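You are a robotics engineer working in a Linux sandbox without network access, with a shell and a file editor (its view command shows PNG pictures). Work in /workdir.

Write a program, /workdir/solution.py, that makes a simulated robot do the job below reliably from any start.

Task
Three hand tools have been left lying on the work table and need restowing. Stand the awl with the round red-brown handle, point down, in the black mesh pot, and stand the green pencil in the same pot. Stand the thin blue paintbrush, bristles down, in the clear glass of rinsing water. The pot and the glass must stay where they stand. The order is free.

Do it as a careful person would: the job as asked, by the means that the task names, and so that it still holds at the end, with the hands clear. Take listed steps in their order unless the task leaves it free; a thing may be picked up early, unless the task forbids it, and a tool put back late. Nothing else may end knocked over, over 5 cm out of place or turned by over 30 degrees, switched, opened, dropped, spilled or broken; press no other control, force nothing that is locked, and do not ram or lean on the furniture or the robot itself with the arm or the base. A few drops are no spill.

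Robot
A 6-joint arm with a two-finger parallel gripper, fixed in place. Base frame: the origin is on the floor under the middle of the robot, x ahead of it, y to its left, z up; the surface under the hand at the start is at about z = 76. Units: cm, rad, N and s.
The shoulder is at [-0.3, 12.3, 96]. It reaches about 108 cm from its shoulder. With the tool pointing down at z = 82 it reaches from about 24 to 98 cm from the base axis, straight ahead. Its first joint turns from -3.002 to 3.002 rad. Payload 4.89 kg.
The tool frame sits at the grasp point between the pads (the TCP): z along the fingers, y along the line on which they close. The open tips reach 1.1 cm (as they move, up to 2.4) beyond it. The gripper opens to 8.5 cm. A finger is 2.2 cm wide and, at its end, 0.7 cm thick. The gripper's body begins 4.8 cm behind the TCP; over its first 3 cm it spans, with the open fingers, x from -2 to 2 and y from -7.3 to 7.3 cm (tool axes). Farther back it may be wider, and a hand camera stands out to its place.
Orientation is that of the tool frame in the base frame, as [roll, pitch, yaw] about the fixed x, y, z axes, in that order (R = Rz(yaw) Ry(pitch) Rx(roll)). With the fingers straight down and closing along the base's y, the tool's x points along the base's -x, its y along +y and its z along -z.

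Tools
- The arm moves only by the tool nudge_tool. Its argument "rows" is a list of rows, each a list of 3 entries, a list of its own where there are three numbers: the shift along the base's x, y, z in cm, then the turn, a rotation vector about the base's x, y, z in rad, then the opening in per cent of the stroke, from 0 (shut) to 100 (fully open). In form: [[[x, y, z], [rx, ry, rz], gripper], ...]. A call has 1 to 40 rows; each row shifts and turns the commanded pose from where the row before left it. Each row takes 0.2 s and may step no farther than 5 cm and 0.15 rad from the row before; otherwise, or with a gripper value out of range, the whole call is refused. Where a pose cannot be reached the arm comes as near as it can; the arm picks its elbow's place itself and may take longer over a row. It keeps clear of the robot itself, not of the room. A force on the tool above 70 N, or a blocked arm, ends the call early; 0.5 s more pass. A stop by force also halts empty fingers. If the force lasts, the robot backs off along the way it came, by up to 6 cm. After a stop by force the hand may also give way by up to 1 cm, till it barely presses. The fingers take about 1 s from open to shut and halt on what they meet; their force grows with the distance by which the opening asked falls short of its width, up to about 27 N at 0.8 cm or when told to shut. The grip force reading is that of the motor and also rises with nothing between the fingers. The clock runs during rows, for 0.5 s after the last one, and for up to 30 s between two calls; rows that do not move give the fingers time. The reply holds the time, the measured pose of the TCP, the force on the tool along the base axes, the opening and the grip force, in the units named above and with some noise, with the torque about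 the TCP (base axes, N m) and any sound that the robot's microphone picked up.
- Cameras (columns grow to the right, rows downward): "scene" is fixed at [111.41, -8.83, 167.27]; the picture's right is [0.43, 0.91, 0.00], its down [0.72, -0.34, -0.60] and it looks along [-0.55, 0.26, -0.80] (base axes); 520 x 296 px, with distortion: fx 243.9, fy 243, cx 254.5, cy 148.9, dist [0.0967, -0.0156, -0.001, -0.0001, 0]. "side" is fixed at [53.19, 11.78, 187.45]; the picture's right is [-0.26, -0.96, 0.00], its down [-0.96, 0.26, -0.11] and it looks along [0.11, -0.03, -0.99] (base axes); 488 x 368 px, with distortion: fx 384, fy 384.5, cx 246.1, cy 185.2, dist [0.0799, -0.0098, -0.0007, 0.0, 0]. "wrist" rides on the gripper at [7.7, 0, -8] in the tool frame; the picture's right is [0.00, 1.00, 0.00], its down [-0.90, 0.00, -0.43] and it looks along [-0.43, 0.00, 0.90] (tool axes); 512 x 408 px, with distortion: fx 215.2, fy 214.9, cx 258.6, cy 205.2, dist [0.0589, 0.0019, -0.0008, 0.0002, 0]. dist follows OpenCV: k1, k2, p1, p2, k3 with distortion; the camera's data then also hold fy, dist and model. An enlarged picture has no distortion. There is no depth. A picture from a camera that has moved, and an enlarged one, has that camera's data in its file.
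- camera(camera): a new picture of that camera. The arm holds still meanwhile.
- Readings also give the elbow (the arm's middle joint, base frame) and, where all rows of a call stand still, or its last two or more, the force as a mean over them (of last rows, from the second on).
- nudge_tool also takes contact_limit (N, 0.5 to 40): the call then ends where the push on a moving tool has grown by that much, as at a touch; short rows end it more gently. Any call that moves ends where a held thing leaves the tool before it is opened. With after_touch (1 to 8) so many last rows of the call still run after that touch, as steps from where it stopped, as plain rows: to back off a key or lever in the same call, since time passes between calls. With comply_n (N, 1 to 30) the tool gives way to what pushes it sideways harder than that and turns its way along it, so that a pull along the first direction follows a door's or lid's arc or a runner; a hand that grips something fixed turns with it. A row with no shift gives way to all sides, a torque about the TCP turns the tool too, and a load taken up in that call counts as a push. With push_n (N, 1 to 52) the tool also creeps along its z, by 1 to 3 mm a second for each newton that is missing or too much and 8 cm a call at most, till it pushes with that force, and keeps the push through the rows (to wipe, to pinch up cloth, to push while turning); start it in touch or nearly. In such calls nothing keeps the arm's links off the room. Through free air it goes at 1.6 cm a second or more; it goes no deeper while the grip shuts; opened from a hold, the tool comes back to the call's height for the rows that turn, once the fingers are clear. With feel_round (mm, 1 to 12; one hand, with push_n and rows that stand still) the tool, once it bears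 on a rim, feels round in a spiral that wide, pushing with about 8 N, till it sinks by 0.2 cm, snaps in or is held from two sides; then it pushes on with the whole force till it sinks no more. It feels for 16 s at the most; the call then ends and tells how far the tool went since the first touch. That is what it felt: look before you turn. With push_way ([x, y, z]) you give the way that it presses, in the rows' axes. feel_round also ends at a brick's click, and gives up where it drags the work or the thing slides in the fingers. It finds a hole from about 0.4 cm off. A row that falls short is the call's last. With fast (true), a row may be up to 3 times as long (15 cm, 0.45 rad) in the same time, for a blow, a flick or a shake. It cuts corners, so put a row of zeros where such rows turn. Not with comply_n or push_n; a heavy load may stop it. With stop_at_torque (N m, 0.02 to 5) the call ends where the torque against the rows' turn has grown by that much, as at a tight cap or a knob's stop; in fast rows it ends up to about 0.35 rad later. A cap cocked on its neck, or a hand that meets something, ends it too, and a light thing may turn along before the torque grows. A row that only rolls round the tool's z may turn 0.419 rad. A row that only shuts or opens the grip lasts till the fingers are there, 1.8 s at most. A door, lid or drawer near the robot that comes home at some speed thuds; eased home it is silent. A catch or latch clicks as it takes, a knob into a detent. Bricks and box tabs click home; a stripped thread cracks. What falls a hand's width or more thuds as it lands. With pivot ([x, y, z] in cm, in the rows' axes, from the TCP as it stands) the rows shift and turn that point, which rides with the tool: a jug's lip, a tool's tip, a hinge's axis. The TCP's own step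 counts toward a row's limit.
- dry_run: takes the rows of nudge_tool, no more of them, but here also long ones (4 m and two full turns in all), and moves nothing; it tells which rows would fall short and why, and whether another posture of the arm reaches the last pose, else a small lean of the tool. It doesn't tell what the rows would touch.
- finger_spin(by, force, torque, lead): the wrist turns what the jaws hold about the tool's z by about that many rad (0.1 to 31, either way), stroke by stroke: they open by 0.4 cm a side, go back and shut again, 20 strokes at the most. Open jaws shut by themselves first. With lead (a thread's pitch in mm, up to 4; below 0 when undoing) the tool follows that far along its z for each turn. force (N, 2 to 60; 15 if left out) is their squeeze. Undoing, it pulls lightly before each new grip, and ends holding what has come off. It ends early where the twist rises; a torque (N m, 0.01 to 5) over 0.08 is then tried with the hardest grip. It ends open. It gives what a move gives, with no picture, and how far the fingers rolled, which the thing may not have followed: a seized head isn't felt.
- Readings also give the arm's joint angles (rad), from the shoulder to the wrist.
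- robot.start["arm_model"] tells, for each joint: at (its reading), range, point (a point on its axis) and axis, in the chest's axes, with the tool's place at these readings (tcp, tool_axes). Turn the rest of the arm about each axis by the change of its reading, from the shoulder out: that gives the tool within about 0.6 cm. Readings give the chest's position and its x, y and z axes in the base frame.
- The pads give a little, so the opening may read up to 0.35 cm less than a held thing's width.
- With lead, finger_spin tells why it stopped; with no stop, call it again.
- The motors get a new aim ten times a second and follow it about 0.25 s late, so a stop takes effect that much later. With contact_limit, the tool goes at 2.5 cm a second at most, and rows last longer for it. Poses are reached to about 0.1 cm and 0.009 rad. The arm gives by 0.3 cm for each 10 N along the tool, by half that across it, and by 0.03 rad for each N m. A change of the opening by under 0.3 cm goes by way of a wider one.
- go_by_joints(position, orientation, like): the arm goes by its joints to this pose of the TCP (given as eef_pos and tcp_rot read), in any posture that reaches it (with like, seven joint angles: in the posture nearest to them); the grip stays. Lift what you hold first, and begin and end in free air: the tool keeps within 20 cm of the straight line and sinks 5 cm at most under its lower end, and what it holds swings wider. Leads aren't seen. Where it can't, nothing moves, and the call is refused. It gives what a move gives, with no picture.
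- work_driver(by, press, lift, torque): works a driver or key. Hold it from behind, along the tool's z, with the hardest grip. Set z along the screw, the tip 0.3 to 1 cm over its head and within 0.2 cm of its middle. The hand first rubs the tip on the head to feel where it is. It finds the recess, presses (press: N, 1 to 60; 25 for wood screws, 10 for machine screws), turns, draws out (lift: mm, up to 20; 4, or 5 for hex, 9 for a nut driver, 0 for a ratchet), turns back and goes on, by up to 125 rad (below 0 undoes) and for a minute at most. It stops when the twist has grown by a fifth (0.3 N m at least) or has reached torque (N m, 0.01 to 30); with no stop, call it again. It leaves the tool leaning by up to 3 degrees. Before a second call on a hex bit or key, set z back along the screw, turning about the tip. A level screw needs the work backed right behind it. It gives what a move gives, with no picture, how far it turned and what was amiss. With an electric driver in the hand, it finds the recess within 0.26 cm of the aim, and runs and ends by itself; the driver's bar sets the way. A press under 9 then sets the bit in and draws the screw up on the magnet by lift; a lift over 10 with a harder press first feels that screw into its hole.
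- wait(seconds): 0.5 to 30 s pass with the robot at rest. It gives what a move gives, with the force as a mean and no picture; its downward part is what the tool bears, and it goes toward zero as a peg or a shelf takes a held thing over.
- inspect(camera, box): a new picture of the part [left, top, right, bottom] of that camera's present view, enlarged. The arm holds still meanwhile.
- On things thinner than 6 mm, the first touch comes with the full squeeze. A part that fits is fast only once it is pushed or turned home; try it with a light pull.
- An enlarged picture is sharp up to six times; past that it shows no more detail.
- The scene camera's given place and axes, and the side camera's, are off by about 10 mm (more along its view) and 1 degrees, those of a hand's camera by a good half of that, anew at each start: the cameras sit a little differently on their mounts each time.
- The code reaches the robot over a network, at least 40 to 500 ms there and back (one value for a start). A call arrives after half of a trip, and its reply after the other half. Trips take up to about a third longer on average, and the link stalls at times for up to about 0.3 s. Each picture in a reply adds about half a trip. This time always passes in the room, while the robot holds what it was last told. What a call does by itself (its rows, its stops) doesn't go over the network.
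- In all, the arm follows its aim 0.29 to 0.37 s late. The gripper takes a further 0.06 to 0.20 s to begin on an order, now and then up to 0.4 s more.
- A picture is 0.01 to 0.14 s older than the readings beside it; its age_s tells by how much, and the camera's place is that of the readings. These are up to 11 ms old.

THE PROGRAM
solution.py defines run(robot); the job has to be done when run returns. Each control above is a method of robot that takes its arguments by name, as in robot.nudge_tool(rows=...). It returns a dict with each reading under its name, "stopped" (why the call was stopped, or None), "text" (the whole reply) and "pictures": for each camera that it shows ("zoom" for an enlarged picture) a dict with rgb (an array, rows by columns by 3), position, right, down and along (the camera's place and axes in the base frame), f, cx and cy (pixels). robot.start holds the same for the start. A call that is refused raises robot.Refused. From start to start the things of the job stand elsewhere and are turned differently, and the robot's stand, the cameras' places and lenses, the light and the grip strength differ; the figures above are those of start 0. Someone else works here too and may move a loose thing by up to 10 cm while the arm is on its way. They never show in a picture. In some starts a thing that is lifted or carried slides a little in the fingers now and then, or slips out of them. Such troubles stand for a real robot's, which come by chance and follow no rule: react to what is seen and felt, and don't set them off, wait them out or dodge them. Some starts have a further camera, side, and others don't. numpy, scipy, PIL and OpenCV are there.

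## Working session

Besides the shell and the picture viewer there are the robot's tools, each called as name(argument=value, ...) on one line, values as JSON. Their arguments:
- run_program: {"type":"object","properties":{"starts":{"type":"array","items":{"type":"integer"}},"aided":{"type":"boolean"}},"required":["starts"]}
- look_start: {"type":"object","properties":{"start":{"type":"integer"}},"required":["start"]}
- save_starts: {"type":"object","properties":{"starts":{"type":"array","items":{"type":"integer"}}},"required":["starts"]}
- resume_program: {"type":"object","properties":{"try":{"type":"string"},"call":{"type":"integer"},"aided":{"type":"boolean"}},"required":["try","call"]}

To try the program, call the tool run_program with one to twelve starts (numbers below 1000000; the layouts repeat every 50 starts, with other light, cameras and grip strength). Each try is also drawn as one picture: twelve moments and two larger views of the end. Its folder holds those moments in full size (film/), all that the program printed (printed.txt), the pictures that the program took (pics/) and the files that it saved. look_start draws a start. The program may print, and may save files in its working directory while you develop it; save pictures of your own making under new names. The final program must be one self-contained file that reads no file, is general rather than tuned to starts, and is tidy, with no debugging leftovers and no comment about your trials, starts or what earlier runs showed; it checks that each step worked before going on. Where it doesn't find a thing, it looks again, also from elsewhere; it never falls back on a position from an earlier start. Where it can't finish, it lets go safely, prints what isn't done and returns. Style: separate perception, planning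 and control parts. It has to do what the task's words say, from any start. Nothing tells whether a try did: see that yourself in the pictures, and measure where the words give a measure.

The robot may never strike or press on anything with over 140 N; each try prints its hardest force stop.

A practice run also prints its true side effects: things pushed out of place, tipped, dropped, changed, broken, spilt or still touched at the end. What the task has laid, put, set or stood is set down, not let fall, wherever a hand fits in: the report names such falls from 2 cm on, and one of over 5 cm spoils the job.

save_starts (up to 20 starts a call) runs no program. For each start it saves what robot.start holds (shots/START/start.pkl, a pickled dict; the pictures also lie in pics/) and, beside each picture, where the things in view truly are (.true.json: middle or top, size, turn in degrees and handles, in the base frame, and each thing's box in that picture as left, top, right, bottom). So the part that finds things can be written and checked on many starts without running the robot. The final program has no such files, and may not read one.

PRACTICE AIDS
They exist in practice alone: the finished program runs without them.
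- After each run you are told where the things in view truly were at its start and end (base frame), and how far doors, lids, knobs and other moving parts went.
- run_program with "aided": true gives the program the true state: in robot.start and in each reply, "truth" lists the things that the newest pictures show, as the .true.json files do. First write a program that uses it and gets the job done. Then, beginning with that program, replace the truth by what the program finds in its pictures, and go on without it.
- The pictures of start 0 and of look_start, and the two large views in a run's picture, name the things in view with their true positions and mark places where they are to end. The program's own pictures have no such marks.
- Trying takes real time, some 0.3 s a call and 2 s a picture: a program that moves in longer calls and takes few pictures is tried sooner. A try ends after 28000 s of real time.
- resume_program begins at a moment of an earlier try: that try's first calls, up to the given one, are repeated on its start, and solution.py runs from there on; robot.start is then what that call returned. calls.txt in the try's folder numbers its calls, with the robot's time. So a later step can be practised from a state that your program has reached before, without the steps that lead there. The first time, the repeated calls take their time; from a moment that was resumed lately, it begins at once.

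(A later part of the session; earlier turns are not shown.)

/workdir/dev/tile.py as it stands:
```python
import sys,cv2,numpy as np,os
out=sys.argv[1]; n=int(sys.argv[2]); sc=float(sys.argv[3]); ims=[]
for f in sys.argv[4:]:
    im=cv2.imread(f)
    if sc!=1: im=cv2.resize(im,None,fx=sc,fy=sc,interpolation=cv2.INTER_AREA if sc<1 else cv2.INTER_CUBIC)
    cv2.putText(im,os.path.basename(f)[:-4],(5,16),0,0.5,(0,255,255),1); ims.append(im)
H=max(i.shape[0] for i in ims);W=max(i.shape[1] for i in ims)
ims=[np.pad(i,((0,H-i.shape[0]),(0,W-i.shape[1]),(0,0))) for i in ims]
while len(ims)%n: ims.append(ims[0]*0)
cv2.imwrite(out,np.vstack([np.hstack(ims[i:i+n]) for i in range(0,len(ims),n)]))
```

View /workdir/dev/m1.png

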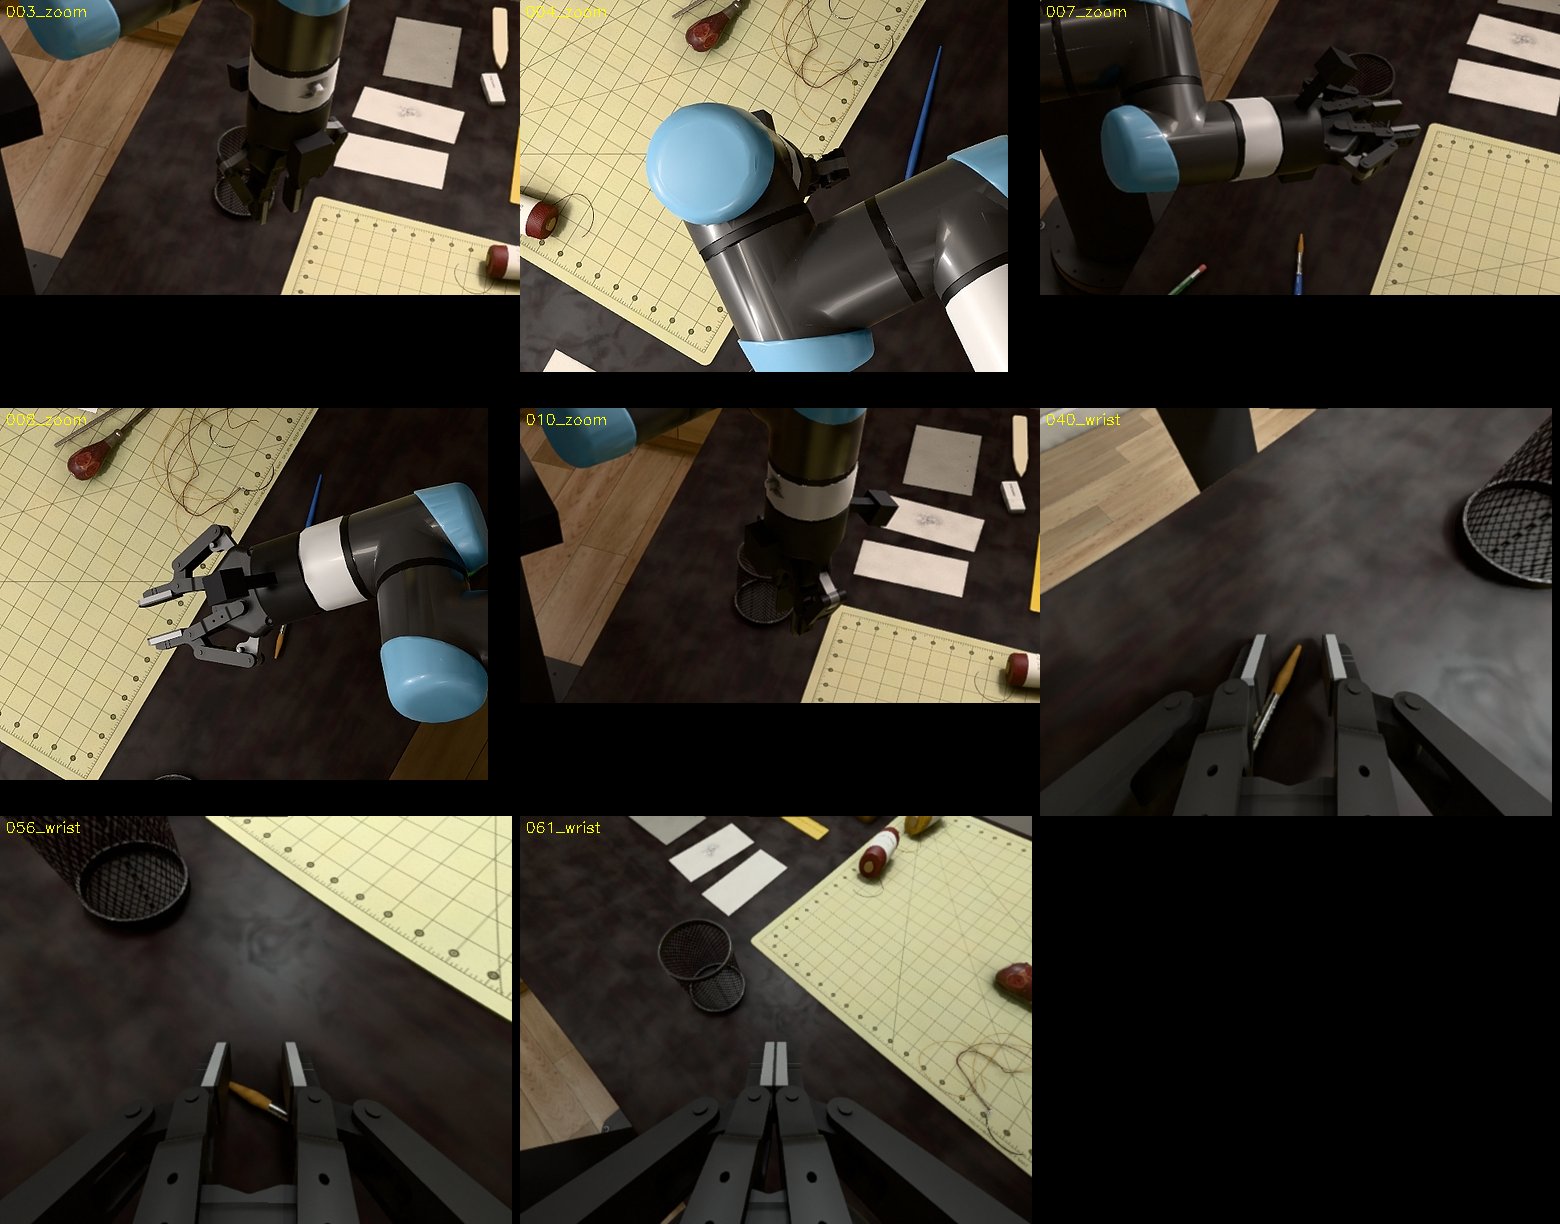

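```bash
cd /workdir; cat > dev/p0_head.py <<'E'
"""Stand the pencil and the awl in the mesh pot, and the paintbrush in the rinsing glass.

Lengths are in cm and angles in rad, in the robot's base frame unless a name says otherwise.
Parts: things and geometry, perception, planning, control, and the job that ties them together.
"""
from dataclasses import dataclass, field, replace
from itertools import combinations, product

import cv2
import numpy as np
from scipy import ndimage
from scipy.optimize import least_squares
from scipy.spatial.transform import Rotation

# ======================================================================================
# Things and geometry
# ======================================================================================

UP = np.array([0.0, 0.0, 1.0])
NOMINAL_TABLE = 76.0


@dataclass(frozen=True)
class VesselKind:
    name: str
    radius: float         # outside, at the rim
    bore: float           # inside, at the rim
    floor_radius: float   # inside, at the floor
    floor: float          # height of the inner floor
    height: float


@dataclass(frozen=True)
class ToolKind:
    name: str
    vessel: VesselKind
    outline: tuple        # (distance from the tip, radius) pairs
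    grips: tuple          # distances from the tip at which it may be held, best first
    opening: float        # finger gap for reaching round it
    finger_height: float  # of the finger tips over the table when they shut
    either_end: bool = False

    @property
    def length(self):
        return self.outline[-1][0]

    def radius(self, station):
        return np.interp(station, *zip(*self.outline))


POT = VesselKind("mesh pot", 4.0, 3.55, 3.4, 0.5, 9.8)
GLASS = VesselKind("glass", 3.95, 3.65, 3.1, 1.4, 9.2)
PENCIL = ToolKind("pencil", POT, ((0, 0.38), (17.2, 0.38)), (13.0, 12.0, 14.0), 3.0, 0.06, True)
AWL = ToolKind("awl", POT, ((0, 0.05), (7.6, 0.25), (7.8, 0.6), (9.6, 0.65), (12.0, 1.3),
                            (14.3, 1.68), (15.8, 1.4), (16.7, 0.5)), (14.2,), 5.4, 0.75)
BRUSH = ToolKind("paintbrush", GLASS, ((0, 0.15), (2, 0.42), (6, 0.38), (9, 0.47), (13, 0.42),
                                       (22.5, 0.15)), (12.0, 11.2, 13.0), 3.0, 0.06)
TOOLS = (PENCIL, BRUSH, AWL)


def unit(v):
    return v / np.linalg.norm(v, axis=-1, keepdims=True)


def heading(azimuth):
    return np.array([np.cos(azimuth), np.sin(azimuth), 0.0])


def turn(rotvec):
    return Rotation.from_rotvec(rotvec).as_matrix()


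def rotvec(matrix):
    return Rotation.from_matrix(matrix).as_rotvec()


@dataclass
class Pose:
    pos: np.ndarray
    rot: np.ndarray

    def apply(self, points):
        return np.asarray(points) @ self.rot.T + self.pos

    def inverse(self):
        return Pose(-self.rot.T @ self.pos, self.rot.T)

    def shifted(self, shift):
        return Pose(self.pos + shift, self.rot)


def hand_axes(azimuth, tilt=0.0):
    """Tool axes with the camera toward the azimuth and the fingers tilted from plumb that way."""
    z = np.sin(tilt) * heading(azimuth) - np.cos(tilt) * UP
    x = np.cos(tilt) * heading(azimuth) + np.sin(tilt) * UP
    return np.column_stack([x, np.cross(z, x), z])


@dataclass
class Rod:
    """Where a tool is: its tip, and the unit vector from there to its other end."""
    kind: ToolKind
    tip: np.ndarray
    axis: np.ndarray

    def at(self, station):
        return self.tip + np.multiply.outer(station, self.axis)

    @property
    def middle(self):
        return self.at(self.kind.length / 2)

    def reversed(self):
        return Rod(self.kind, self.at(self.kind.length), -self.axis)

    def moved(self, pose):
        return Rod(self.kind, pose.apply(self.tip), pose.rot @ self.axis)

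    def spheres(self):
        stations = np.linspace(0, self.kind.length, 24)
        return np.column_stack([self.at(stations), self.kind.radius(stations)])


@dataclass
class World:
    """What is known of the table: vessels by their foot's middle, tools lying and standing."""
    table: float = NOMINAL_TABLE
    vessels: dict = field(default_factory=dict)
    lying: dict = field(default_factory=dict)
    standing: dict = field(default_factory=dict)


class Setback(Exception):
    """A step did not work; the job recovers and tries again."""


E
cat > dev/p2_plan.py <<'E'
# ======================================================================================
# Planning
# ======================================================================================

STROKE = 8.5
PAD_HALF_WIDTH = 1.1
ROW_SHIFT, ROW_TURN = 4.0, 0.13


def finger_reach(width):
    """How far the finger tips stand beyond the TCP at this opening."""
    return np.interp(width, (0.0, 3.0, 5.1, 7.0, STROKE), (2.4, 2.35, 2.1, 1.65, 1.1))


def hand_spheres(width):
    """The hand as spheres (x, y, z, radius) in the tool frame: finger ends, and the rest."""
    pad, end = width / 2 + 0.35, finger_reach(width) - 0.45
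    fingers = [(x, side * pad, z, 0.55) for side in (-1, 1) for x in (-0.65, 0.65)
               for z in (end, end - 1.2, end - 2.4)]
    body = [(0, side * y, z, r) for side in (-1, 1) for y, z, r in
            ((pad + 0.9, end - 3.8, 1.5), (pad / 2 + 3.2, -3.6, 1.6), (5.0, -6.0, 1.9), (2.0, -6.0, 2.2))]
    body += [(0, 0, z, 4.6) for z in (-10, -13.5, -17, -20.5, -24, -27)]
    body += [(8.4, 0, -9.4, 2.8), (5.5, 0, -11.5, 2.0)]
    return np.array(fingers), np.array(body)


def placed(spheres, pose):
    return np.column_stack([pose.apply(spheres[:, :3]), spheres[:, 3]])


def sphere_gap(some, others):
    distance = np.linalg.norm(some[:, None, :3] - others[None, :, :3], axis=2)
    return (distance - some[:, None, 3] - others[None, :, 3]).min()


def vessel_gap(spheres, kind, foot):
    out = np.linalg.norm(spheres[:, :2] - foot[:2], axis=1) - kind.radius
    over = spheres[:, 2] - foot[2] - kind.height
    distance = np.hypot(np.maximum(out, 0), np.maximum(over, 0)) + np.minimum(np.maximum(out, over), 0)
    return (distance - spheres[:, 3]).min()


class Kinematics:
    """Closed-form kinematics of the arm in its starting posture (elbow up, wrist outward)."""

    def __init__(self, start):
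        model = start["arm_model"]
        point = np.array(model["point"]) + start["chest position"]
        tcp = np.array(model["tcp"]) + start["chest position"]
        across = np.array(model["axis"][1])

        def in_plane(v):
            return np.linalg.norm(v - (v @ across) * across)

        self.base = point[0]
        self.offset = (point[5] - point[0]) @ across
        self.upper, self.fore = in_plane(point[3] - point[1]), in_plane(point[4] - point[3])
        self.wrist = abs((point[6] - point[5]) @ model["axis"][5])
        self.hand = abs((tcp - point[5]) @ model["axis"][6])
        self.low, self.high = np.delete(np.array(model["range"]), 2, axis=0).T
        self.low[2], self.low[4], self.high[4] = 0.2, 0.4, np.pi - 0.4   # off the singular postures

    @staticmethod
    def _plane(base_angle):
        out = heading(base_angle)
        return np.array([-out[1], out[0], 0.0]), lambda a: np.sin(a) * out + np.cos(a) * UP

    def joints(self, pose):
        """Joint angles that give the pose, or None where there are none within the limits."""
        x, _, z = pose.rot.T
        centre = pose.pos - self.hand * z - self.base
        distance = np.hypot(*centre[:2])
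        if distance < self.offset + 8:
            return None
        base = np.arctan2(centre[1], centre[0]) - np.arcsin(self.offset / distance)
        across, along = self._plane(base)
        link = np.arctan2(z @ heading(base), z[2]) % (2 * np.pi) - np.pi / 2
        target = centre - self.wrist * along(link)
        out, up = target @ heading(base), target[2]
        cosine = (out ** 2 + up ** 2 - self.upper ** 2 - self.fore ** 2) / (2 * self.upper * self.fore)
        if abs(cosine) > 1:
            return None
        elbow = np.arccos(cosine)
        shoulder = np.arctan2(out, up) - np.arctan2(self.fore * np.sin(elbow), self.upper + self.fore * cosine)
        roll = np.arctan2(pose.rot[:, 1] @ along(link), -x @ along(link))
        q = np.array([base, shoulder, elbow, shoulder + elbow - link + np.pi / 2,
                      np.arccos(np.clip(z @ across, -1, 1)), roll])
        return q if self.margin(q) > 0 else None

    def margin(self, q):
        return min((q - self.low).min(), (self.high - q).min())

    def axes(self, q):
        """Tool axes at these joint angles."""
        across, along = self._plane(q[0])
        link = q[1] + q[2] - q[3] + np.pi / 2
        z = np.sin(q[4]) * along(link + np.pi / 2) + np.cos(q[4]) * across
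        x = turn(z * q[5]) @ -along(link)
        return np.column_stack([x, np.cross(z, x), z])

    def spheres(self, q):
        """Forearm and wrist as spheres."""
        across, along = self._plane(q[0])
        link = along(q[1] + q[2] - q[3] + np.pi / 2)
        elbow = self.base + self.upper * along(q[1])
        first = elbow + self.fore * along(q[1] + q[2])
        second = first + self.offset * across
        points = [first + (elbow - first) * t for t in (0.15, 0.3, 0.45, 0.6)]
        points += [first + across * t for t in (-2, 3, 8)] + [second + link * t for t in (-2, 3, 8)]
        return np.column_stack([points, np.full(len(points), 5.2)])


@dataclass
class Grasp:
    pose: Pose
    held: Rod       # the tool in the tool frame
    hover: Pose     # above the pose, for a last look
    lifted: Pose
    cost: float


@dataclass
class Stand:
    entry: Pose     # tip over the vessel's mouth
    inside: Pose    # tip just under the rim
    final: Pose     # tip on the floor, shaft nearly on the rim
    away: Pose      # fingers drawn back from the tool
    cost: float


class Planner:
    def __init__(self, kinematics, world):
        self.arm, self.world = kinematics, world

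    def gap(self, spheres, ignore=()):
        """Least distance from the spheres to the vessels and to the tools that stand in them."""
        gaps = [vessel_gap(spheres, kind, foot) for kind, foot in self.world.vessels.items()
                if kind not in ignore]
        gaps += [sphere_gap(spheres, rod.spheres()) for kind, rod in self.world.standing.items()
                 if kind not in ignore]
        return min(gaps, default=np.inf)

    def clearance(self, pose, width):
        """Room round the hand and the arm at a pose; minus infinity if it is out of reach."""
        q = self.arm.joints(pose)
        if q is None:
            return -np.inf
        fingers, body = hand_spheres(width)
        bulk = np.vstack([placed(body, pose), self.arm.spheres(q)])
        over_table = (bulk[:, 2] - bulk[:, 3]).min() - self.world.table
        return min(self.gap(np.vstack([bulk, placed(fingers, pose)])), over_table + 1.0)

    def strain(self, pose, q_now):
        """Cost of a pose: far from the present joint angles, or near their limits."""
        q = self.arm.joints(pose)
        return 0.15 * np.abs(q - q_now).sum() + 6 * max(0.0, 0.3 - self.arm.margin(q))

    # ---- free moves

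    def route(self, start, q_start, goal, width, held=None):
        """Poses from start to goal, arched as high as is needed to clear everything."""
        q_goal = self.arm.joints(goal)
        if q_goal is None:
            raise Setback("the goal of a move is out of reach")
        count = int(max(np.linalg.norm(goal.pos - start.pos) / 3, np.abs(q_goal - q_start).sum() / 0.15, 1)) + 1
        shares = np.linspace(0, 1, count + 1)[1:]
        axes = [self.arm.axes(q_start + (q_goal - q_start) * t) for t in shares]

        def room(pose):
            gap = self.clearance(pose, width)
            if held is not None:
                spheres = held.moved(pose).spheres()
                gap = min(gap, self.gap(spheres), (spheres[:, 2] - spheres[:, 3]).min() - self.world.table - 1.5)
            return gap

        wanted = min(2.5, room(goal) - 0.1, max(room(start), 0.6) - 0.1)
        inward = unit((self.arm.base - (start.pos + goal.pos) / 2) * (1, 1, 0))
        for rise, pull in sorted(product((0, 3, 6, 10, 15, 21), (0, 5, 11, 18)), key=sum):
            arch = rise * UP + pull * inward
            poses = [Pose(start.pos + (goal.pos - start.pos) * t + arch * min(1, 4 * t, 4 - 4 * t), rot)
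                     for t, rot in zip(shares, axes)]
            if all(room(pose) >= wanted for pose in poses):
                rolls = [q_start[5]] + [self.arm.joints(pose)[5] for pose in poses]
                if np.abs(np.diff(rolls)).max() < 1:
                    return poses[:-1] + [goal]
        raise Setback("no clear way for a move")

    # ---- picking up

    def grasp_pose(self, rod, station, tilt, roll):
        """The hand leans along the lying tool, camera on the tip's side, pads low about it."""
        kind = rod.kind
        ahead = unit(-rod.axis * (1, 1, 0))
        rot = turn(ahead * roll) @ hand_axes(np.arctan2(ahead[1], ahead[0]), tilt)
        x, _, z = rot.T
        grip = rod.at(station)
        lowest = self.world.table + kind.finger_height + abs(np.sin(roll)) * (kind.opening / 2 + 0.7)
        depth = max(grip[2] - lowest, 0.2) / np.cos(roll)
        bite = min(depth / max(np.tan(tilt), 1e-3), 2 * PAD_HALF_WIDTH) - depth * np.tan(tilt)
        corner = grip - ahead * bite / 2 - depth * (turn(ahead * roll) @ UP)
        return Pose(corner + PAD_HALF_WIDTH * x - finger_reach(2 * kind.radius(station)) * z, rot)

    def grasps(self, lying, q_now):
        """Ways to pick up a lying tool, best first."""
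        kind = lying.kind
        others = [rod.spheres() for rod in self.world.lying.values() if rod.kind is not kind]
        fingers, _ = hand_spheres(kind.opening)
        rods = (lying, lying.reversed()) if kind.either_end else (lying,)
        rolls = (0, 8, -8, 16, -16) if kind.radius(kind.grips[0]) > 1 else (0,)
        found = []
        for rod, (rank, station), tilt, roll in product(rods, enumerate(kind.grips),
                                                        (40, 48, 32, 22, 10, 0), rolls):
            pose = self.grasp_pose(rod, station, np.radians(tilt), np.radians(roll))
            hover, lifted = pose.shifted(5 * UP), pose.shifted(7 * UP)
            room = min(self.clearance(p, kind.opening) for p in (pose, hover, lifted))
            beside = min((sphere_gap(placed(fingers, pose), other) for other in others), default=np.inf)
            if room < 0.6:
                continue
            cost = (abs(tilt - 40) / 15 + abs(roll) / 8 + 0.3 * rank + 1.5 * max(0.0, 2.5 - room)
                    + 3 * max(0.0, 0.6 - beside) + self.strain(pose, q_now))
            found.append(Grasp(pose, rod.moved(pose.inverse()), hover, lifted, cost))
        return sorted(found, key=lambda grasp: grasp.cost)

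    # ---- standing up

    def leaning(self, kind, azimuth, offset):
        """The tool much as it will rest: tip near one wall, shaft near the rim opposite."""
        vessel = kind.vessel
        out, side = heading(azimuth), heading(azimuth + np.pi / 2)
        foot = self.world.vessels[vessel] + offset * side
        depth = vessel.height - vessel.floor
        low = np.sqrt((vessel.floor_radius - kind.radius(0.5) - 0.8) ** 2 - offset ** 2)
        high = np.sqrt((vessel.bore - 1.15 * kind.radius(1.15 * depth) - 0.45) ** 2 - offset ** 2)
        return Rod(kind, foot + vessel.floor * UP - low * out, unit((low + high) * out + depth * UP))

    def stand(self, held, azimuth, offset, roll):
        """Hand poses that bring the held tool to lean toward the azimuth."""
        vessel = held.kind.vessel
        rod = self.leaning(held.kind, azimuth, offset)
        side = turn(rod.axis * roll) @ heading(azimuth - np.pi / 2)
        held_side = unit(np.array([0, 1, 0]) - held.axis[1] * held.axis)
        rot = (np.column_stack([rod.axis, side, np.cross(rod.axis, side)])
               @ np.column_stack([held.axis, held_side, np.cross(held.axis, held_side)]).T)
        final = Pose(rod.tip - rot @ held.tip, rot)
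        mouth = self.world.vessels[vessel] + offset * heading(azimuth + np.pi / 2) + vessel.height * UP
        entry, inside = (final.shifted(mouth + rise * UP - rod.tip) for rise in (3.5, -1.5))
        return Stand(entry, inside, final, final.shifted(-5 * rot[:, 2] + 2 * UP), 0.0)

    def stands(self, held, width, q_now):
        """Ways to stand the held tool in its vessel, best first, with their parameters."""
        vessel = held.kind.vessel
        shared = any(kind.vessel is vessel for kind in self.world.standing)
        found = []
        for azimuth, offset, roll in product(np.radians(np.arange(0, 360, 20)),
                                             (-1.5, 1.5) if shared else (0.0,),
                                             np.radians((0, 25, -25, 50, -50, 80, -80))):
            way = self.stand(held, azimuth, offset, roll)
            room = min(self.clearance(way.final, width + 2), self.clearance(way.entry, width))
            if room < 0.4 or self.clearance(way.away, width + 2) < 0.4:
                continue
            passing = min(self.gap(held.moved(pose).spheres(), ignore=(vessel,))
                          for pose in (way.entry, way.inside, way.final,
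                                       way.final.shifted((way.inside.pos - way.final.pos) / 2)))
            way.cost = (abs(roll) + 1.5 * max(0.0, 2.0 - room) + 3 * max(0.0, 0.8 - passing)
                        + self.strain(way.final, q_now) + self.strain(way.entry, q_now))
            found.append((way.cost, azimuth, offset, roll))
        return [entry[1:] for entry in sorted(found)]


E
cat > dev/p3_ctrl.py <<'E'
# ======================================================================================
# Control
# ======================================================================================

MAX_ROWS = 40


class Hand:
    """Moves the arm and the fingers, and keeps the newest readings."""

    def __init__(self, robot):
        self.robot, self.reading = robot, robot.start
        self.opening = float(np.clip(100 * robot.start["width"] / STROKE, 0, 100))

    @property
    def pose(self):
        return Pose(np.array(self.reading["eef_pos"]),
                    Rotation.from_euler("xyz", self.reading["tcp_rot"]).as_matrix())

    @property
    def joints(self):
        return np.delete(self.reading["joint angles"], 2)

    @property
    def width(self):
        return self.reading["width"]

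    def _rows(self, poses, step):
        rows, last = [], self.pose
        for pose in poses:
            shift, twist = pose.pos - last.pos, rotvec(pose.rot @ last.rot.T)
            count = int(max(np.linalg.norm(shift) / step, np.linalg.norm(twist) / ROW_TURN)) + 1
            rows += [[(shift / count).tolist(), (twist / count).tolist(), self.opening]] * count
            last = pose
        return rows

    def can_follow(self, poses):
        """Whether the robot's own check finds every pose within reach."""
        rows = self._rows(poses, ROW_SHIFT)
        if len(rows) > MAX_ROWS:
            rows = self._rows(poses[len(poses) % 2 == 0::2], ROW_SHIFT)
        return "would fall short" not in self.robot.dry_run(rows=rows[:MAX_ROWS])

    def follow(self, poses, step=ROW_SHIFT, **options):
        """Go through the poses; returns why the arm stopped early, or None."""
        rows = self._rows(poses, step)
        for first in range(0, len(rows), MAX_ROWS):
            self.reading = self.robot.nudge_tool(rows=rows[first:first + MAX_ROWS], **options)
            if self.reading["stopped"]:
                return self.reading["stopped"]
        return None

    def go(self, poses, step=ROW_SHIFT):
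        """A move through free air, which has to arrive."""
        stopped = self.follow(poses, step)
        miss = np.linalg.norm(self.pose.pos - poses[-1].pos)
        if stopped or miss > 1.0 or np.linalg.norm(rotvec(self.pose.rot @ poses[-1].rot.T)) > 0.06:
            raise Setback(f"a move did not arrive ({stopped or 'it fell short'})")

    def feel(self, poses, force, step=0.5):
        """A slow move that ends at a touch; tells whether there was one."""
        return self.follow(poses, step, contact_limit=force) is not None

    def set_width(self, width):
        self.opening = float(np.clip(100 * width / STROKE, 0, 100))
        self.reading = self.robot.nudge_tool(rows=[[[0, 0, 0], [0, 0, 0], self.opening]])

    def rest(self, seconds=0.5):
        self.reading = self.robot.wait(seconds=seconds)


E
cat > dev/t_aided.py <<'E'
import pickle
NAMES={'pencil':PENCIL,'awl':AWL,'art brush':BRUSH}
def true_rod(t):
    k=NAMES[t['name']]; y=np.radians(t['yaw']); p=np.radians(t['tilt'])
    d=np.cos(p)*heading(y)-np.sin(p)*UP
    return Rod(k,np.array(t['centre'])+d*k.length/2,-d)
def run(robot):
    hand=Hand(robot); W=World(); K=Kinematics(robot.start); P=Planner(K,W); log=[]
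    print(K.joints(hand.pose),hand.joints)
    def look(tag,cam='wrist'):
        r=robot.camera(camera=cam); log.append((tag,r,hand.reading))
        for t in r['truth']:
            if t['name'] in NAMES or t['name'] in('tool pot','rinsing glass'):
                if tag.split()[0] in t['name'] or (tag.endswith('after') and t['name'] in NAMES) : print('   ',tag,t['name'],t['centre'],t['yaw'],t['tilt'],t['foot_top_z'])
        update(r['truth'])
    def update(T):
        for t in T:
            if t['name']=='tool pot': W.vessels[POT]=np.array(t['centre'][:2]+[76.])
            if t['name']=='rinsing glass': W.vessels[GLASS]=np.array(t['centre'][:2]+[76.])
            if t['name'] in NAMES and t['centre'][2]<77.5: W.lying[NAMES[t['name']]]=true_rod(t)
    update(robot.start['truth'])
    for k in TOOLS:
      try:
        nm=[n for n in NAMES if NAMES[n] is k][0].split()[-1]
        hand.set_width(k.opening)
        for i in range(3):
            was=W.lying[k]
            g=P.grasps(W.lying[k],hand.joints)[0]
            path=P.route(hand.pose,hand.joints,g.hover,hand.width); print('can',hand.can_follow(path),len(path),g.cost,np.degrees(np.arccos(-g.pose.rot[2,2])))
            hand.go(path); look(nm+' hover')
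            if np.linalg.norm(was.tip-W.lying[k].tip)<0.3: break
        hand.go([g.pose.shifted(1.2*UP)])
        if k is AWL: t=hand.feel([g.pose],4)
        else:
            t=hand.feel([g.pose.shifted(-0.5*UP)],3,0.25)
            print('touch',t,hand.pose.pos-g.pose.pos)
            hand.go([hand.pose.shifted(0.08*UP)])
        look(nm+' low'); rod=W.lying.pop(k)
        hand.set_width(0); print('grip',hand.width,hand.reading['gripper_force'],hand.reading['contact_force'],hand.pose.pos-g.pose.pos)
        held=g.held.moved(g.pose).moved(hand.pose.inverse())
        hand.go([g.lifted],2); look(nm+' lifted'); W.lying.pop(k,None); print('  expect',held.moved(hand.pose).middle.round(1),hand.width)
        par=P.stands(held,hand.width,hand.joints); print(len(par),np.round(par[0],2))
        w=P.stand(held,*par[0])
        path=P.route(hand.pose,hand.joints,w.entry,hand.width,held); print('can',hand.can_follow(path),len(path))
        hand.go(path); look(nm+' entry'); print('  expect',held.moved(hand.pose).middle.round(1),np.degrees(np.arcsin(held.moved(hand.pose).axis[2])),hand.width)
        t=hand.feel([w.inside,w.final.shifted(1.0*UP)],3); print('in',t)
        t=hand.feel([w.final.shifted(-1.5*UP)],2.5,0.25); print('floor',t,hand.pose.pos-w.final.pos,hand.reading['contact_force'])
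        look(nm+' down'); W.standing[k]=held.moved(hand.pose)
        hand.set_width(hand.width+2); hand.rest(1)
        hand.go([w.away],2); hand.go([w.away.shifted(4*UP)]); look(nm+' after'); look(nm+' scene','scene')
      except Setback as e:
        print('SETBACK',e,hand.width); hand.go([hand.pose.shifted(5*UP)]); look(nm+' after','scene')
    hand.rest(3)
    pickle.dump(log,open('log.pkl','wb'))
E
cat dev/p0_head.py dev/p2_plan.py dev/p3_ctrl.py dev/t_aided.py > solution.py
python3 - <<'E'
import pickle,time,numpy as np,json,glob
import solution as S
for s in range(20):
    d=pickle.load(open(f'shots/{s}/start.pkl','rb'))
    K=S.Kinematics(d); W=S.World(); P=S.Planner(K,W)
    class Rb: start=d
    h=S.Hand(Rb)
    q=K.joints(h.pose)
    assert np.abs(q-h.joints).max()<0.01,(q,h.joints)
    assert np.abs(K.axes(q)-h.pose.rot).max()<1e-6
    for f in glob.glob(f'shots/{s}/pics/*.true.json'):
        for t in json.load(open(f))['things']:
            if t['name']=='tool pot': W.vessels[S.POT]=np.array(t['centre'][:2]+[76.])
            if t['name']=='rinsing glass': W.vessels[S.GLASS]=np.array(t['centre'][:2]+[76.])
            if t['name'] in S.NAMES: W.lying[S.NAMES[t['name']]]=S.true_rod(t)
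    out=[]; pose=h.pose
    for k in S.TOOLS:
        t0=time.time()
        G=P.grasps(W.lying[k],q)
        if not G: out.append('NOGRASP'); continue
        g=G[0]; W.lying.pop(k)
        r=P.route(pose,q,g.hover,3)
        q=K.joints(g.lifted)
        par=P.stands(g.held,2*k.radius(k.grips[0]),q); w=P.stand(g.held,*par[0])
        r=P.route(g.lifted,q,w.entry,1,g.held)
        out.append(f"{k.name[:3]} c{g.cost:.1f} t{np.degrees(np.arccos(-g.pose.rot[2,2])):.0f} n{len(par)} {np.round(par[0],1)} t{np.degrees(np.arccos(-w.final.rot[2,2])):.0f} cl{P.clearance(w.final,3):.1f} {time.time()-t0:.1f}s")
        W.standing[k]=g.held.moved(w.final); pose=w.away; q=K.joints(pose)
    print(s,' | '.join(out))
E
```

```text
0 pen c0.4 t40 n81 [ 5.9  0.  -0.4] t76 cl0.7 0.5s | pai c0.7 t40 n33 [ 3.5  0.  -0.9] t73 cl1.1 0.5s | awl c1.1 t40 n187 [1.7 1.5 0. ] t64 cl2.5 1.8s
1 pen c0.5 t40 n77 [ 5.6  0.  -0.4] t76 cl0.7 0.5s | pai c0.6 t40 n34 [1.7 0.  0.9] t73 cl1.1 0.4s | awl c0.8 t40 n149 [1.7 1.5 0. ] t64 cl2.5 1.6sTraceback (most recent call last):
  File "<stdin>", line 22, in <module>
  File "/workdir/solution.py", line 322, in route
    raise Setback("no clear way for a move")
solution.Setback: no clear way for a move
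```

```bash
cd /workdir; sed -i 's/side = turn(rod.axis \* roll) @ heading(azimuth - np.pi \/ 2)/side = turn(rod.axis * roll) @ heading(azimuth + np.pi \/ 2)/' dev/p2_plan.py
cat dev/p0_head.py dev/p2_plan.py dev/p3_ctrl.py dev/t_aided.py > solution.py
cat > dev/plantest.py <<'E'
import pickle,time,numpy as np,json,glob,sys
sys.path.insert(0,'.')
import solution as S
NAMES={'pencil':S.PENCIL,'awl':S.AWL,'art brush':S.BRUSH}
def true_rod(t):
    k=NAMES[t['name']]; y=np.radians(t['yaw']); p=np.radians(t['tilt'])
    d=np.cos(p)*S.heading(y)-np.sin(p)*S.UP
    return S.Rod(k,np.array(t['centre'])+d*k.length/2,-d)
for s in range(20):
    d=pickle.load(open(f'shots/{s}/start.pkl','rb'))
    K=S.Kinematics(d); W=S.World(); P=S.Planner(K,W)
    class Rb: start=d
    h=S.Hand(Rb)
    q=K.joints(h.pose)
    for f in glob.glob(f'shots/{s}/pics/*.true.json'):
        for t in json.load(open(f))['things']:
            if t['name']=='tool pot': W.vessels[S.POT]=np.array(t['centre'][:2]+[76.])
            if t['name']=='rinsing glass': W.vessels[S.GLASS]=np.array(t['centre'][:2]+[76.])
            if t['name'] in NAMES: W.lying[NAMES[t['name']]]=true_rod(t)
    out=[]; pose=h.pose
    for k in S.TOOLS:
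      try:
        t0=time.time()
        G=P.grasps(W.lying[k],q)
        if not G: out.append('NOGRASP'); continue
        g=G[0]; W.lying.pop(k)
        r=P.route(pose,q,g.hover,3)
        q=K.joints(g.lifted)
        par=P.stands(g.held,2*k.radius(k.grips[0]),q); w=P.stand(g.held,*par[0])
        r=P.route(g.lifted,q,w.entry,1,g.held)
        out.append(f"{k.name[:3]} c{g.cost:.1f} t{np.degrees(np.arccos(-g.pose.rot[2,2])):.0f} n{len(par)} {np.round(par[0],1)} t{np.degrees(np.arccos(-w.final.rot[2,2])):.0f} cl{P.clearance(w.final,3):.1f} z{max(p.pos[2] for p in r):.0f}")
        W.standing[k]=g.held.moved(w.final); pose=w.away; q=K.joints(pose)
      except S.Setback as e: out.append(f'{k.name} {e}')
    print(s,' | '.join(out))
E
python3 dev/plantest.py
```

```text
0 pen c0.4 t40 n121 [0. 0. 0.] t22 cl1.3 z102 | pai c0.6 t40 n84 [5.6 0.  0. ] t19 cl1.6 z101 | awl c0.6 t40 n206 [2.1 1.5 0. ] t24 cl2.9 z104
1 pen c0.5 t40 n111 [0.3 0.  0. ] t22 cl1.3 z102 | pai c0.9 t40 n87 [2.1 0.  0. ] t19 cl1.6 z101 | awl c0.6 t40 n188 [2.1 1.5 0. ] t24 cl2.4 z104
2 pen c1.4 t40 n109 [3.8 0.  0. ] t22 cl1.3 z102 | pai c2.4 t22 n100 [0.3 0.  0. ] t37 cl1.4 z100 | awl c0.7 t40 n190 [ 1.7 -1.5  0. ] t24 cl2.9 z104
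3 pen c0.7 t40 n114 [1. 0. 0.] t22 cl1.3 z102 | pai c1.8 t40 n87 [2.1 0.  0. ] t19 cl1.6 z101 | awl c0.6 t40 n201 [ 5.2 -1.5  0. ] t24 cl2.9 z106
4 pen c0.3 t40 n118 [0.3 0.  0. ] t22 cl1.3 z102 | pai c0.6 t40 n58 [5.6 0.  0. ] t19 cl1.6 z101 | awl c0.6 t40 n206 [2.1 1.5 0. ] t24 cl2.4 z104
5 pen c0.9 t40 n122 [1.7 0.  0. ] t22 cl1.3 z104 | NOGRASP | awl c0.6 t40 n210 [ 0.  -1.5  0. ] t24 cl2.4 z104
6 pen c0.5 t40 n119 [5.6 0.  0. ] t22 cl1.3 z102 | pai c0.6 t40 n62 [4.9 0.  0. ] t19 cl1.6 z101 | awl c0.7 t40 n203 [1.7 1.5 0. ] t24 cl2.9 z114
7 pen c0.5 t40 n118 [1.7 0.  0. ] t22 cl1.3 z102 | pai c2.1 t40 n56 [0. 0. 0.] t19 cl1.6 z101 | awl c0.5 t40 n205 [ 0.  -1.5  0. ] t24 cl2.4 z104
8 pen c0.5 t40 n117 [5.9 0.  0. ] t22 cl1.3 z104 | pai c0.8 t40 n120 [5.6 0.  0. ] t19 cl1.6 z101 | awl c0.8 t40 n202 [ 2.4 -1.5  0. ] t24 cl2.9 z120
9 pen c0.3 t40 n121 [5.9 0.  0. ] t22 cl1.3 z102 | pai c0.9 t40 n101 [2.1 0.  0. ] t19 cl1.6 z101 | awl c0.6 t40 n203 [1.7 1.5 0. ] t24 cl2.9 z109
10 pen c0.4 t40 n120 [0.3 0.  0. ] t22 cl1.3 z102 | pai c0.5 t40 n35 [4.9 0.  0.4] t25 cl1.2 z101 | awl c0.6 t40 n203 [2.1 1.5 0. ] t24 cl2.4 z104
11 pen c0.5 t40 n120 [0. 0. 0.] t22 cl1.3 z102 | pai c1.9 t22 n41 [5.9 0.  0. ] t37 cl1.4 z100 | awl c1.0 t40 n204 [1.7 1.5 0. ] t24 cl2.4 z109
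12 pen c0.2 t40 n122 [0.7 0.  0. ] t22 cl1.3 z102 | pai c0.6 t40 n86 [5.9 0.  0. ] t19 cl1.6 z101 | awl c0.6 t40 n205 [2.4 1.5 0. ] t24 cl2.4 z104
13 pen c0.4 t40 n107 [5.2 0.  0. ] t22 cl1.3 z104 | pai c0.7 t40 n83 [5.6 0.  0. ] t19 cl1.6 z101 | awl c0.6 t40 n177 [ 1.7 -1.5  0. ] t24 cl2.9 z104
14 pen c0.6 t40 n120 [1.7 0.  0. ] t22 cl1.3 z102 | pai c0.7 t40 n104 [5.2 0.  0. ] t19 cl1.6 z101 | awl c0.8 t40 n205 [ 3.5  1.5 -0.4] t27 cl2.6 z104
15 pen c0.5 t40 n121 [0.3 0.  0. ] t22 cl1.3 z119 | pai c0.6 t40 n99 [4.9 0.  0. ] t19 cl1.6 z101 | awl c0.7 t40 n205 [2.1 1.5 0. ] t24 cl2.4 z109
16 pen c0.4 t40 n118 [5.9 0.  0. ] t22 cl1.3 z104 | pai c0.8 t40 n76 [1.4 0.  0. ] t19 cl1.6 z101 | awl c0.5 t40 n203 [ 2.4 -1.5  0. ] t24 cl2.9 z121
17 pen c0.4 t40 n114 [5.6 0.  0. ] t22 cl1.3 z102 | pai c0.8 t40 n65 [5.6 0.  0. ] t19 cl1.6 z101 | awl c0.6 t40 n196 [ 2.1 -1.5  0. ] t24 cl2.9 z104
18 pen c0.4 t40 n121 [0.7 0.  0. ] t22 cl1.3 z102 | pai c0.7 t40 n100 [1.7 0.  0. ] t19 cl1.6 z101 | awl c0.6 t40 n206 [2.4 1.5 0. ] t24 cl2.4 z104
19 pen c0.4 t40 n116 [0. 0. 0.] t22 cl1.3 z102 | pai c2.6 t10 n65 [1. 0. 0.] t49 cl1.6 z100 | awl c0.6 t40 n203 [1.7 1.5 0. ] t24 cl2.4 z109
```

```bash
cd /workdir; python3 - <<'E'
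p='dev/p2_plan.py'; s=open(p).read()
s=s.replace('''        for rod, (rank, station), tilt, roll in product(rods, enumerate(kind.grips),
                                                        (40, 48, 32, 22, 10, 0), rolls):
            pose = self.grasp_pose(rod, station, np.radians(tilt), np.radians(roll))
''','''        for rod, (rank, station), tilt, roll, swing in product(
                rods, enumerate(kind.grips), (40, 48, 32, 22, 10, 0), rolls, (0, 9, -9)):
            rod = rod.swung(station, np.radians(swing))   # the shutting pads will turn it so
            pose = self.grasp_pose(rod, station, np.radians(tilt), np.radians(roll))
''')
s=s.replace('''            cost = (abs(tilt - 40) / 15 + abs(roll) / 8 + 0.3 * rank + 1.5 * max(0.0, 2.5 - room)
''','''            cost = (abs(tilt - 40) / 15 + abs(roll) / 8 + abs(swing) / 6 + 0.3 * rank + 1.5 * max(0.0, 2.5 - room)
''')
open(p,'w').write(s)
p='dev/p0_head.py'; s=open(p).read()
s=s.replace('''    def moved(self, pose):''','''    def swung(self, station, angle):
        axis = turn(angle * UP) @ self.axis
        return Rod(self.kind, self.at(station) - station * axis, axis)

    def moved(self, pose):''')
open(p,'w').write(s)
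E
cat dev/p0_head.py dev/p2_plan.py dev/p3_ctrl.py dev/t_aided.py > solution.py; python3 dev/plantest.py | sed -n '6p;20p'
```

```text
5 pen c0.9 t40 n122 [1.7 0.  0. ] t22 cl1.3 z104 | pai c3.6 t40 n82 [3.5 0.  0. ] t19 cl1.6 z101 | awl c1.1 t40 n210 [ 0.  -1.5  0. ] t24 cl2.4 z104
19 pen c0.4 t40 n116 [0. 0. 0.] t22 cl1.3 z102 | pai c2.6 t10 n65 [1. 0. 0.] t49 cl1.6 z100 | awl c0.6 t40 n203 [1.7 1.5 0. ] t24 cl2.4 z109
```

run_program(starts=[1], aided=true)

```text
start 1: the program ran to its end; ended at 117 s after 69 calls; force stops 0; side effects: none; picture: runs/004_start1/film.png
truly, at the start (base frame, cm): awl middle [87.3, 21.0, 77.1], turned -60.0 degrees; tool pot middle [32.3, 27.7, 80.9], turned -98.0 degrees; art brush middle [68.4, 3.9, 76.5], turned -30.0 degrees; rinsing glass middle [79.7, -25.4, 80.6], turned 58.0 degrees; pencil middle [61.5, -4.6, 76.4], turned -29.0 degrees
truly, at the end (base frame, cm): awl middle [31.3, 28.2, 83.4], turned -61.0 degrees; tool pot middle [32.0, 27.6, 80.9], turned -97.0 degrees; art brush middle [77.8, -22.1, 86.1], turned -61.0 degrees; rinsing glass middle [79.7, -25.4, 80.6], turned 58.0 degrees; pencil middle [33.4, 28.5, 83.6], turned 26.0 degrees; blank board middle [45.6, 48.5, 76.1], turned 47.0 degrees; blank board middle [38.9, 55.9, 76.1], turned 42.0 degrees
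grip 0.77 31.9 [0.0, 1.3, -0.2] [-0.10591004 -0.12233328  0.0041302 ]
    pencil lifted pencil [61.6, -4.6, 83.5] -29.0 0 [83.0, 83.9]
  expect [61.6 -4.5 83.5] 0.77
109 [0.35 0.   0.  ]
can True 29
    pencil entry pencil [36.1, 28.9, 96.8] 19.0 62 [89.0, 104.6]
  expect [36.  29.  96.8] 62.452201105025345 0.77
in False
floor True [-0.04731958  0.12597673 -0.03905662] [-0.6, 0.7, -0.9]
    pencil down pencil [33.9, 28.3, 84.2] 20.0 60 [76.5, 91.8]
    pencil after awl [87.3, 21.0, 77.1] -60.0 6 [74.6, 79.6]
    pencil after art brush [68.4, 3.9, 76.5] -30.0 0 [76.0, 77.0]
    pencil after pencil [33.5, 28.2, 83.5] 22.0 54 [76.3, 90.7]
    pencil scene pencil [33.5, 28.2, 83.5] 22.0 54 [76.3, 90.7]
can True 40 0.9210782607515279 40.00000000000001
    brush hover art brush [68.4, 3.9, 76.5] -30.0 0 [76.0, 77.0]
touch True [-0.01506306  0.0408208  -0.06452923]
    brush low art brush [68.4, 3.9, 76.5] -30.0 0 [76.0, 77.0]
grip 0.74 31.8 [-1.3, -0.8, 1.2] [-0.00506306  0.0508208   0.01547077]
    brush lifted art brush [68.4, 3.7, 83.4] -30.0 1 [82.8, 84.0]
  expect [68.4  3.7 83.4] 0.74
87 [2.09 0.   0.  ]
can True 32
    brush entry art brush [76.7, -20.1, 98.4] -61.0 59 [88.5, 108.3]
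  expect [ 76.6 -20.2  98.4] 58.67036123134319 0.74
in False
floor True [ 0.02391084  0.02413778 -0.32139902] [0.1, 0.1, 0.8]
    brush down art brush [77.9, -22.1, 86.7] -61.0 58 [76.9, 96.5]
    brush after awl [87.3, 21.0, 77.1] -60.0 6 [74.6, 79.6]
    brush after art brush [77.8, -22.1, 86.1] -61.0 53 [76.8, 95.5]
    brush after pencil [33.5, 28.2, 83.5] 22.0 54 [76.3, 90.7]
    brush scene art brush [77.8, -22.1, 86.1] -61.0 53 [76.8, 95.5]
can True 29 0.6584685347204422 40.00000000000001
    awl hover awl [87.3, 21.0, 77.1] -60.0 6 [74.6, 79.6]
    awl low awl [87.3, 21.0, 77.1] -60.0 6 [74.6, 79.6]
grip 3.34 31.9 [-0.4, 0.5, -0.3] [-0.05481375 -0.06207102  0.00254624]
    awl lifted awl [87.4, 21.0, 84.2] -60.0 6 [81.7, 86.7]
  expect [87.3 21.1 84.2] 3.34
183 [2.09 1.5  0.  ]
can True 28
    awl entry awl [29.5, 29.2, 96.9] -57.0 70 [88.5, 105.4]
  expect [29.4 29.2 97. ] 70.11412696349365 3.34
in False
floor True [ 0.00402052  0.00775167 -0.09541117] [-0.2, 0.1, -0.9]
    awl down awl [30.4, 27.4, 84.2] -58.0 70 [75.8, 92.6]
    awl after awl [31.3, 28.2, 83.4] -61.0 59 [75.3, 91.5]
    awl after art brush [77.8, -22.1, 86.1] -61.0 53 [76.8, 95.5]
    awl after pencil [33.4, 28.5, 83.6] 26.0 54 [76.3, 90.8]
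    awl scene awl [31.3, 28.2, 83.4] -61.0 59 [75.3, 91.5]
```

View /workdir/runs/004_start1/film.png

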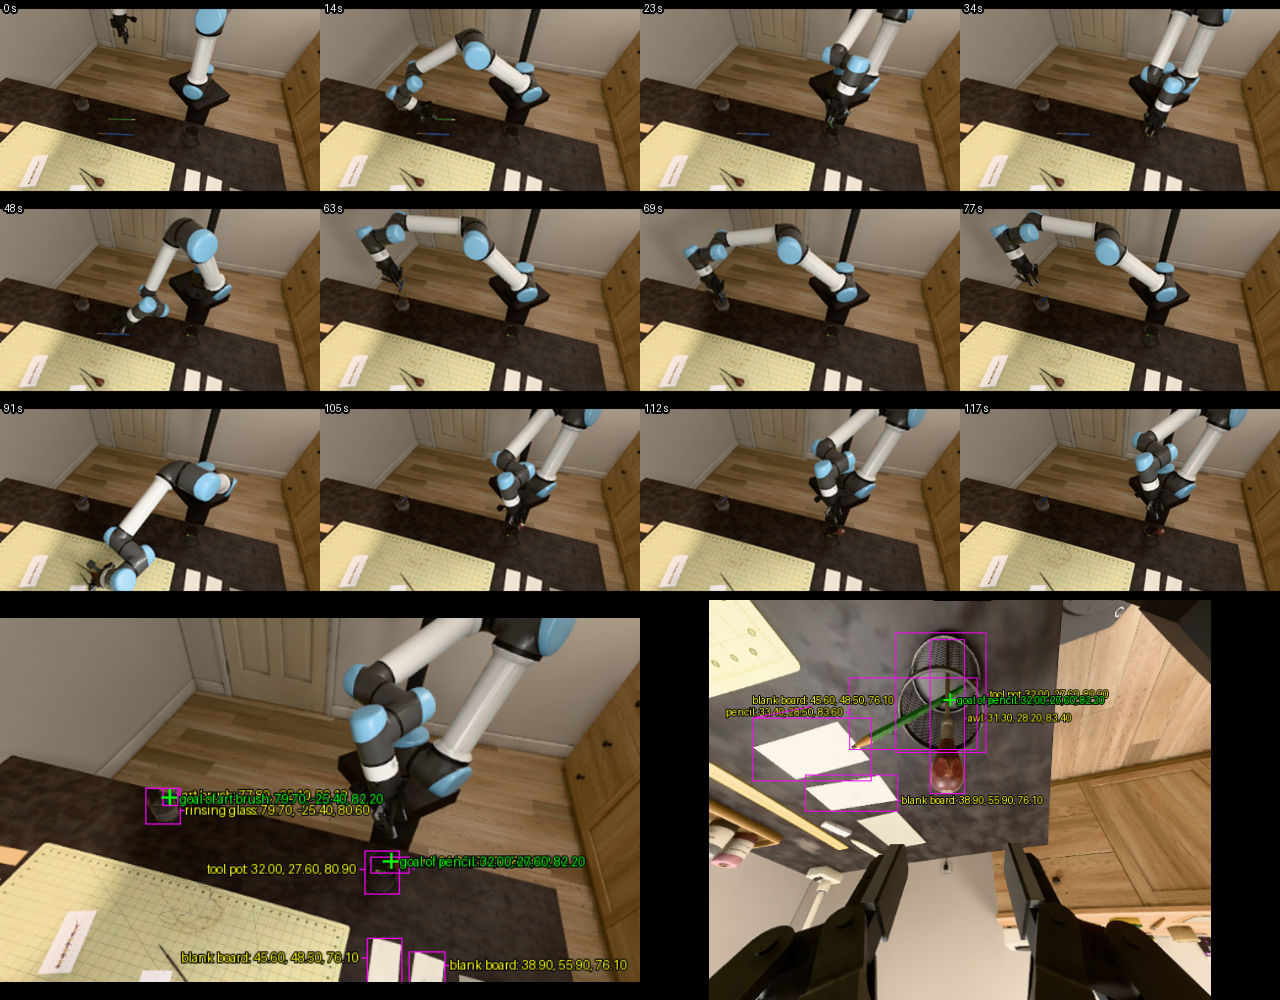

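```bash
cd /workdir; python3 dev/tile.py dev/m1.png 5 0.62 $(ls runs/004_start1/pics/*wrist.png | tail -n +2); ls runs/004_start1/pics/*wrist.png | wc -l
```

```text
19
```

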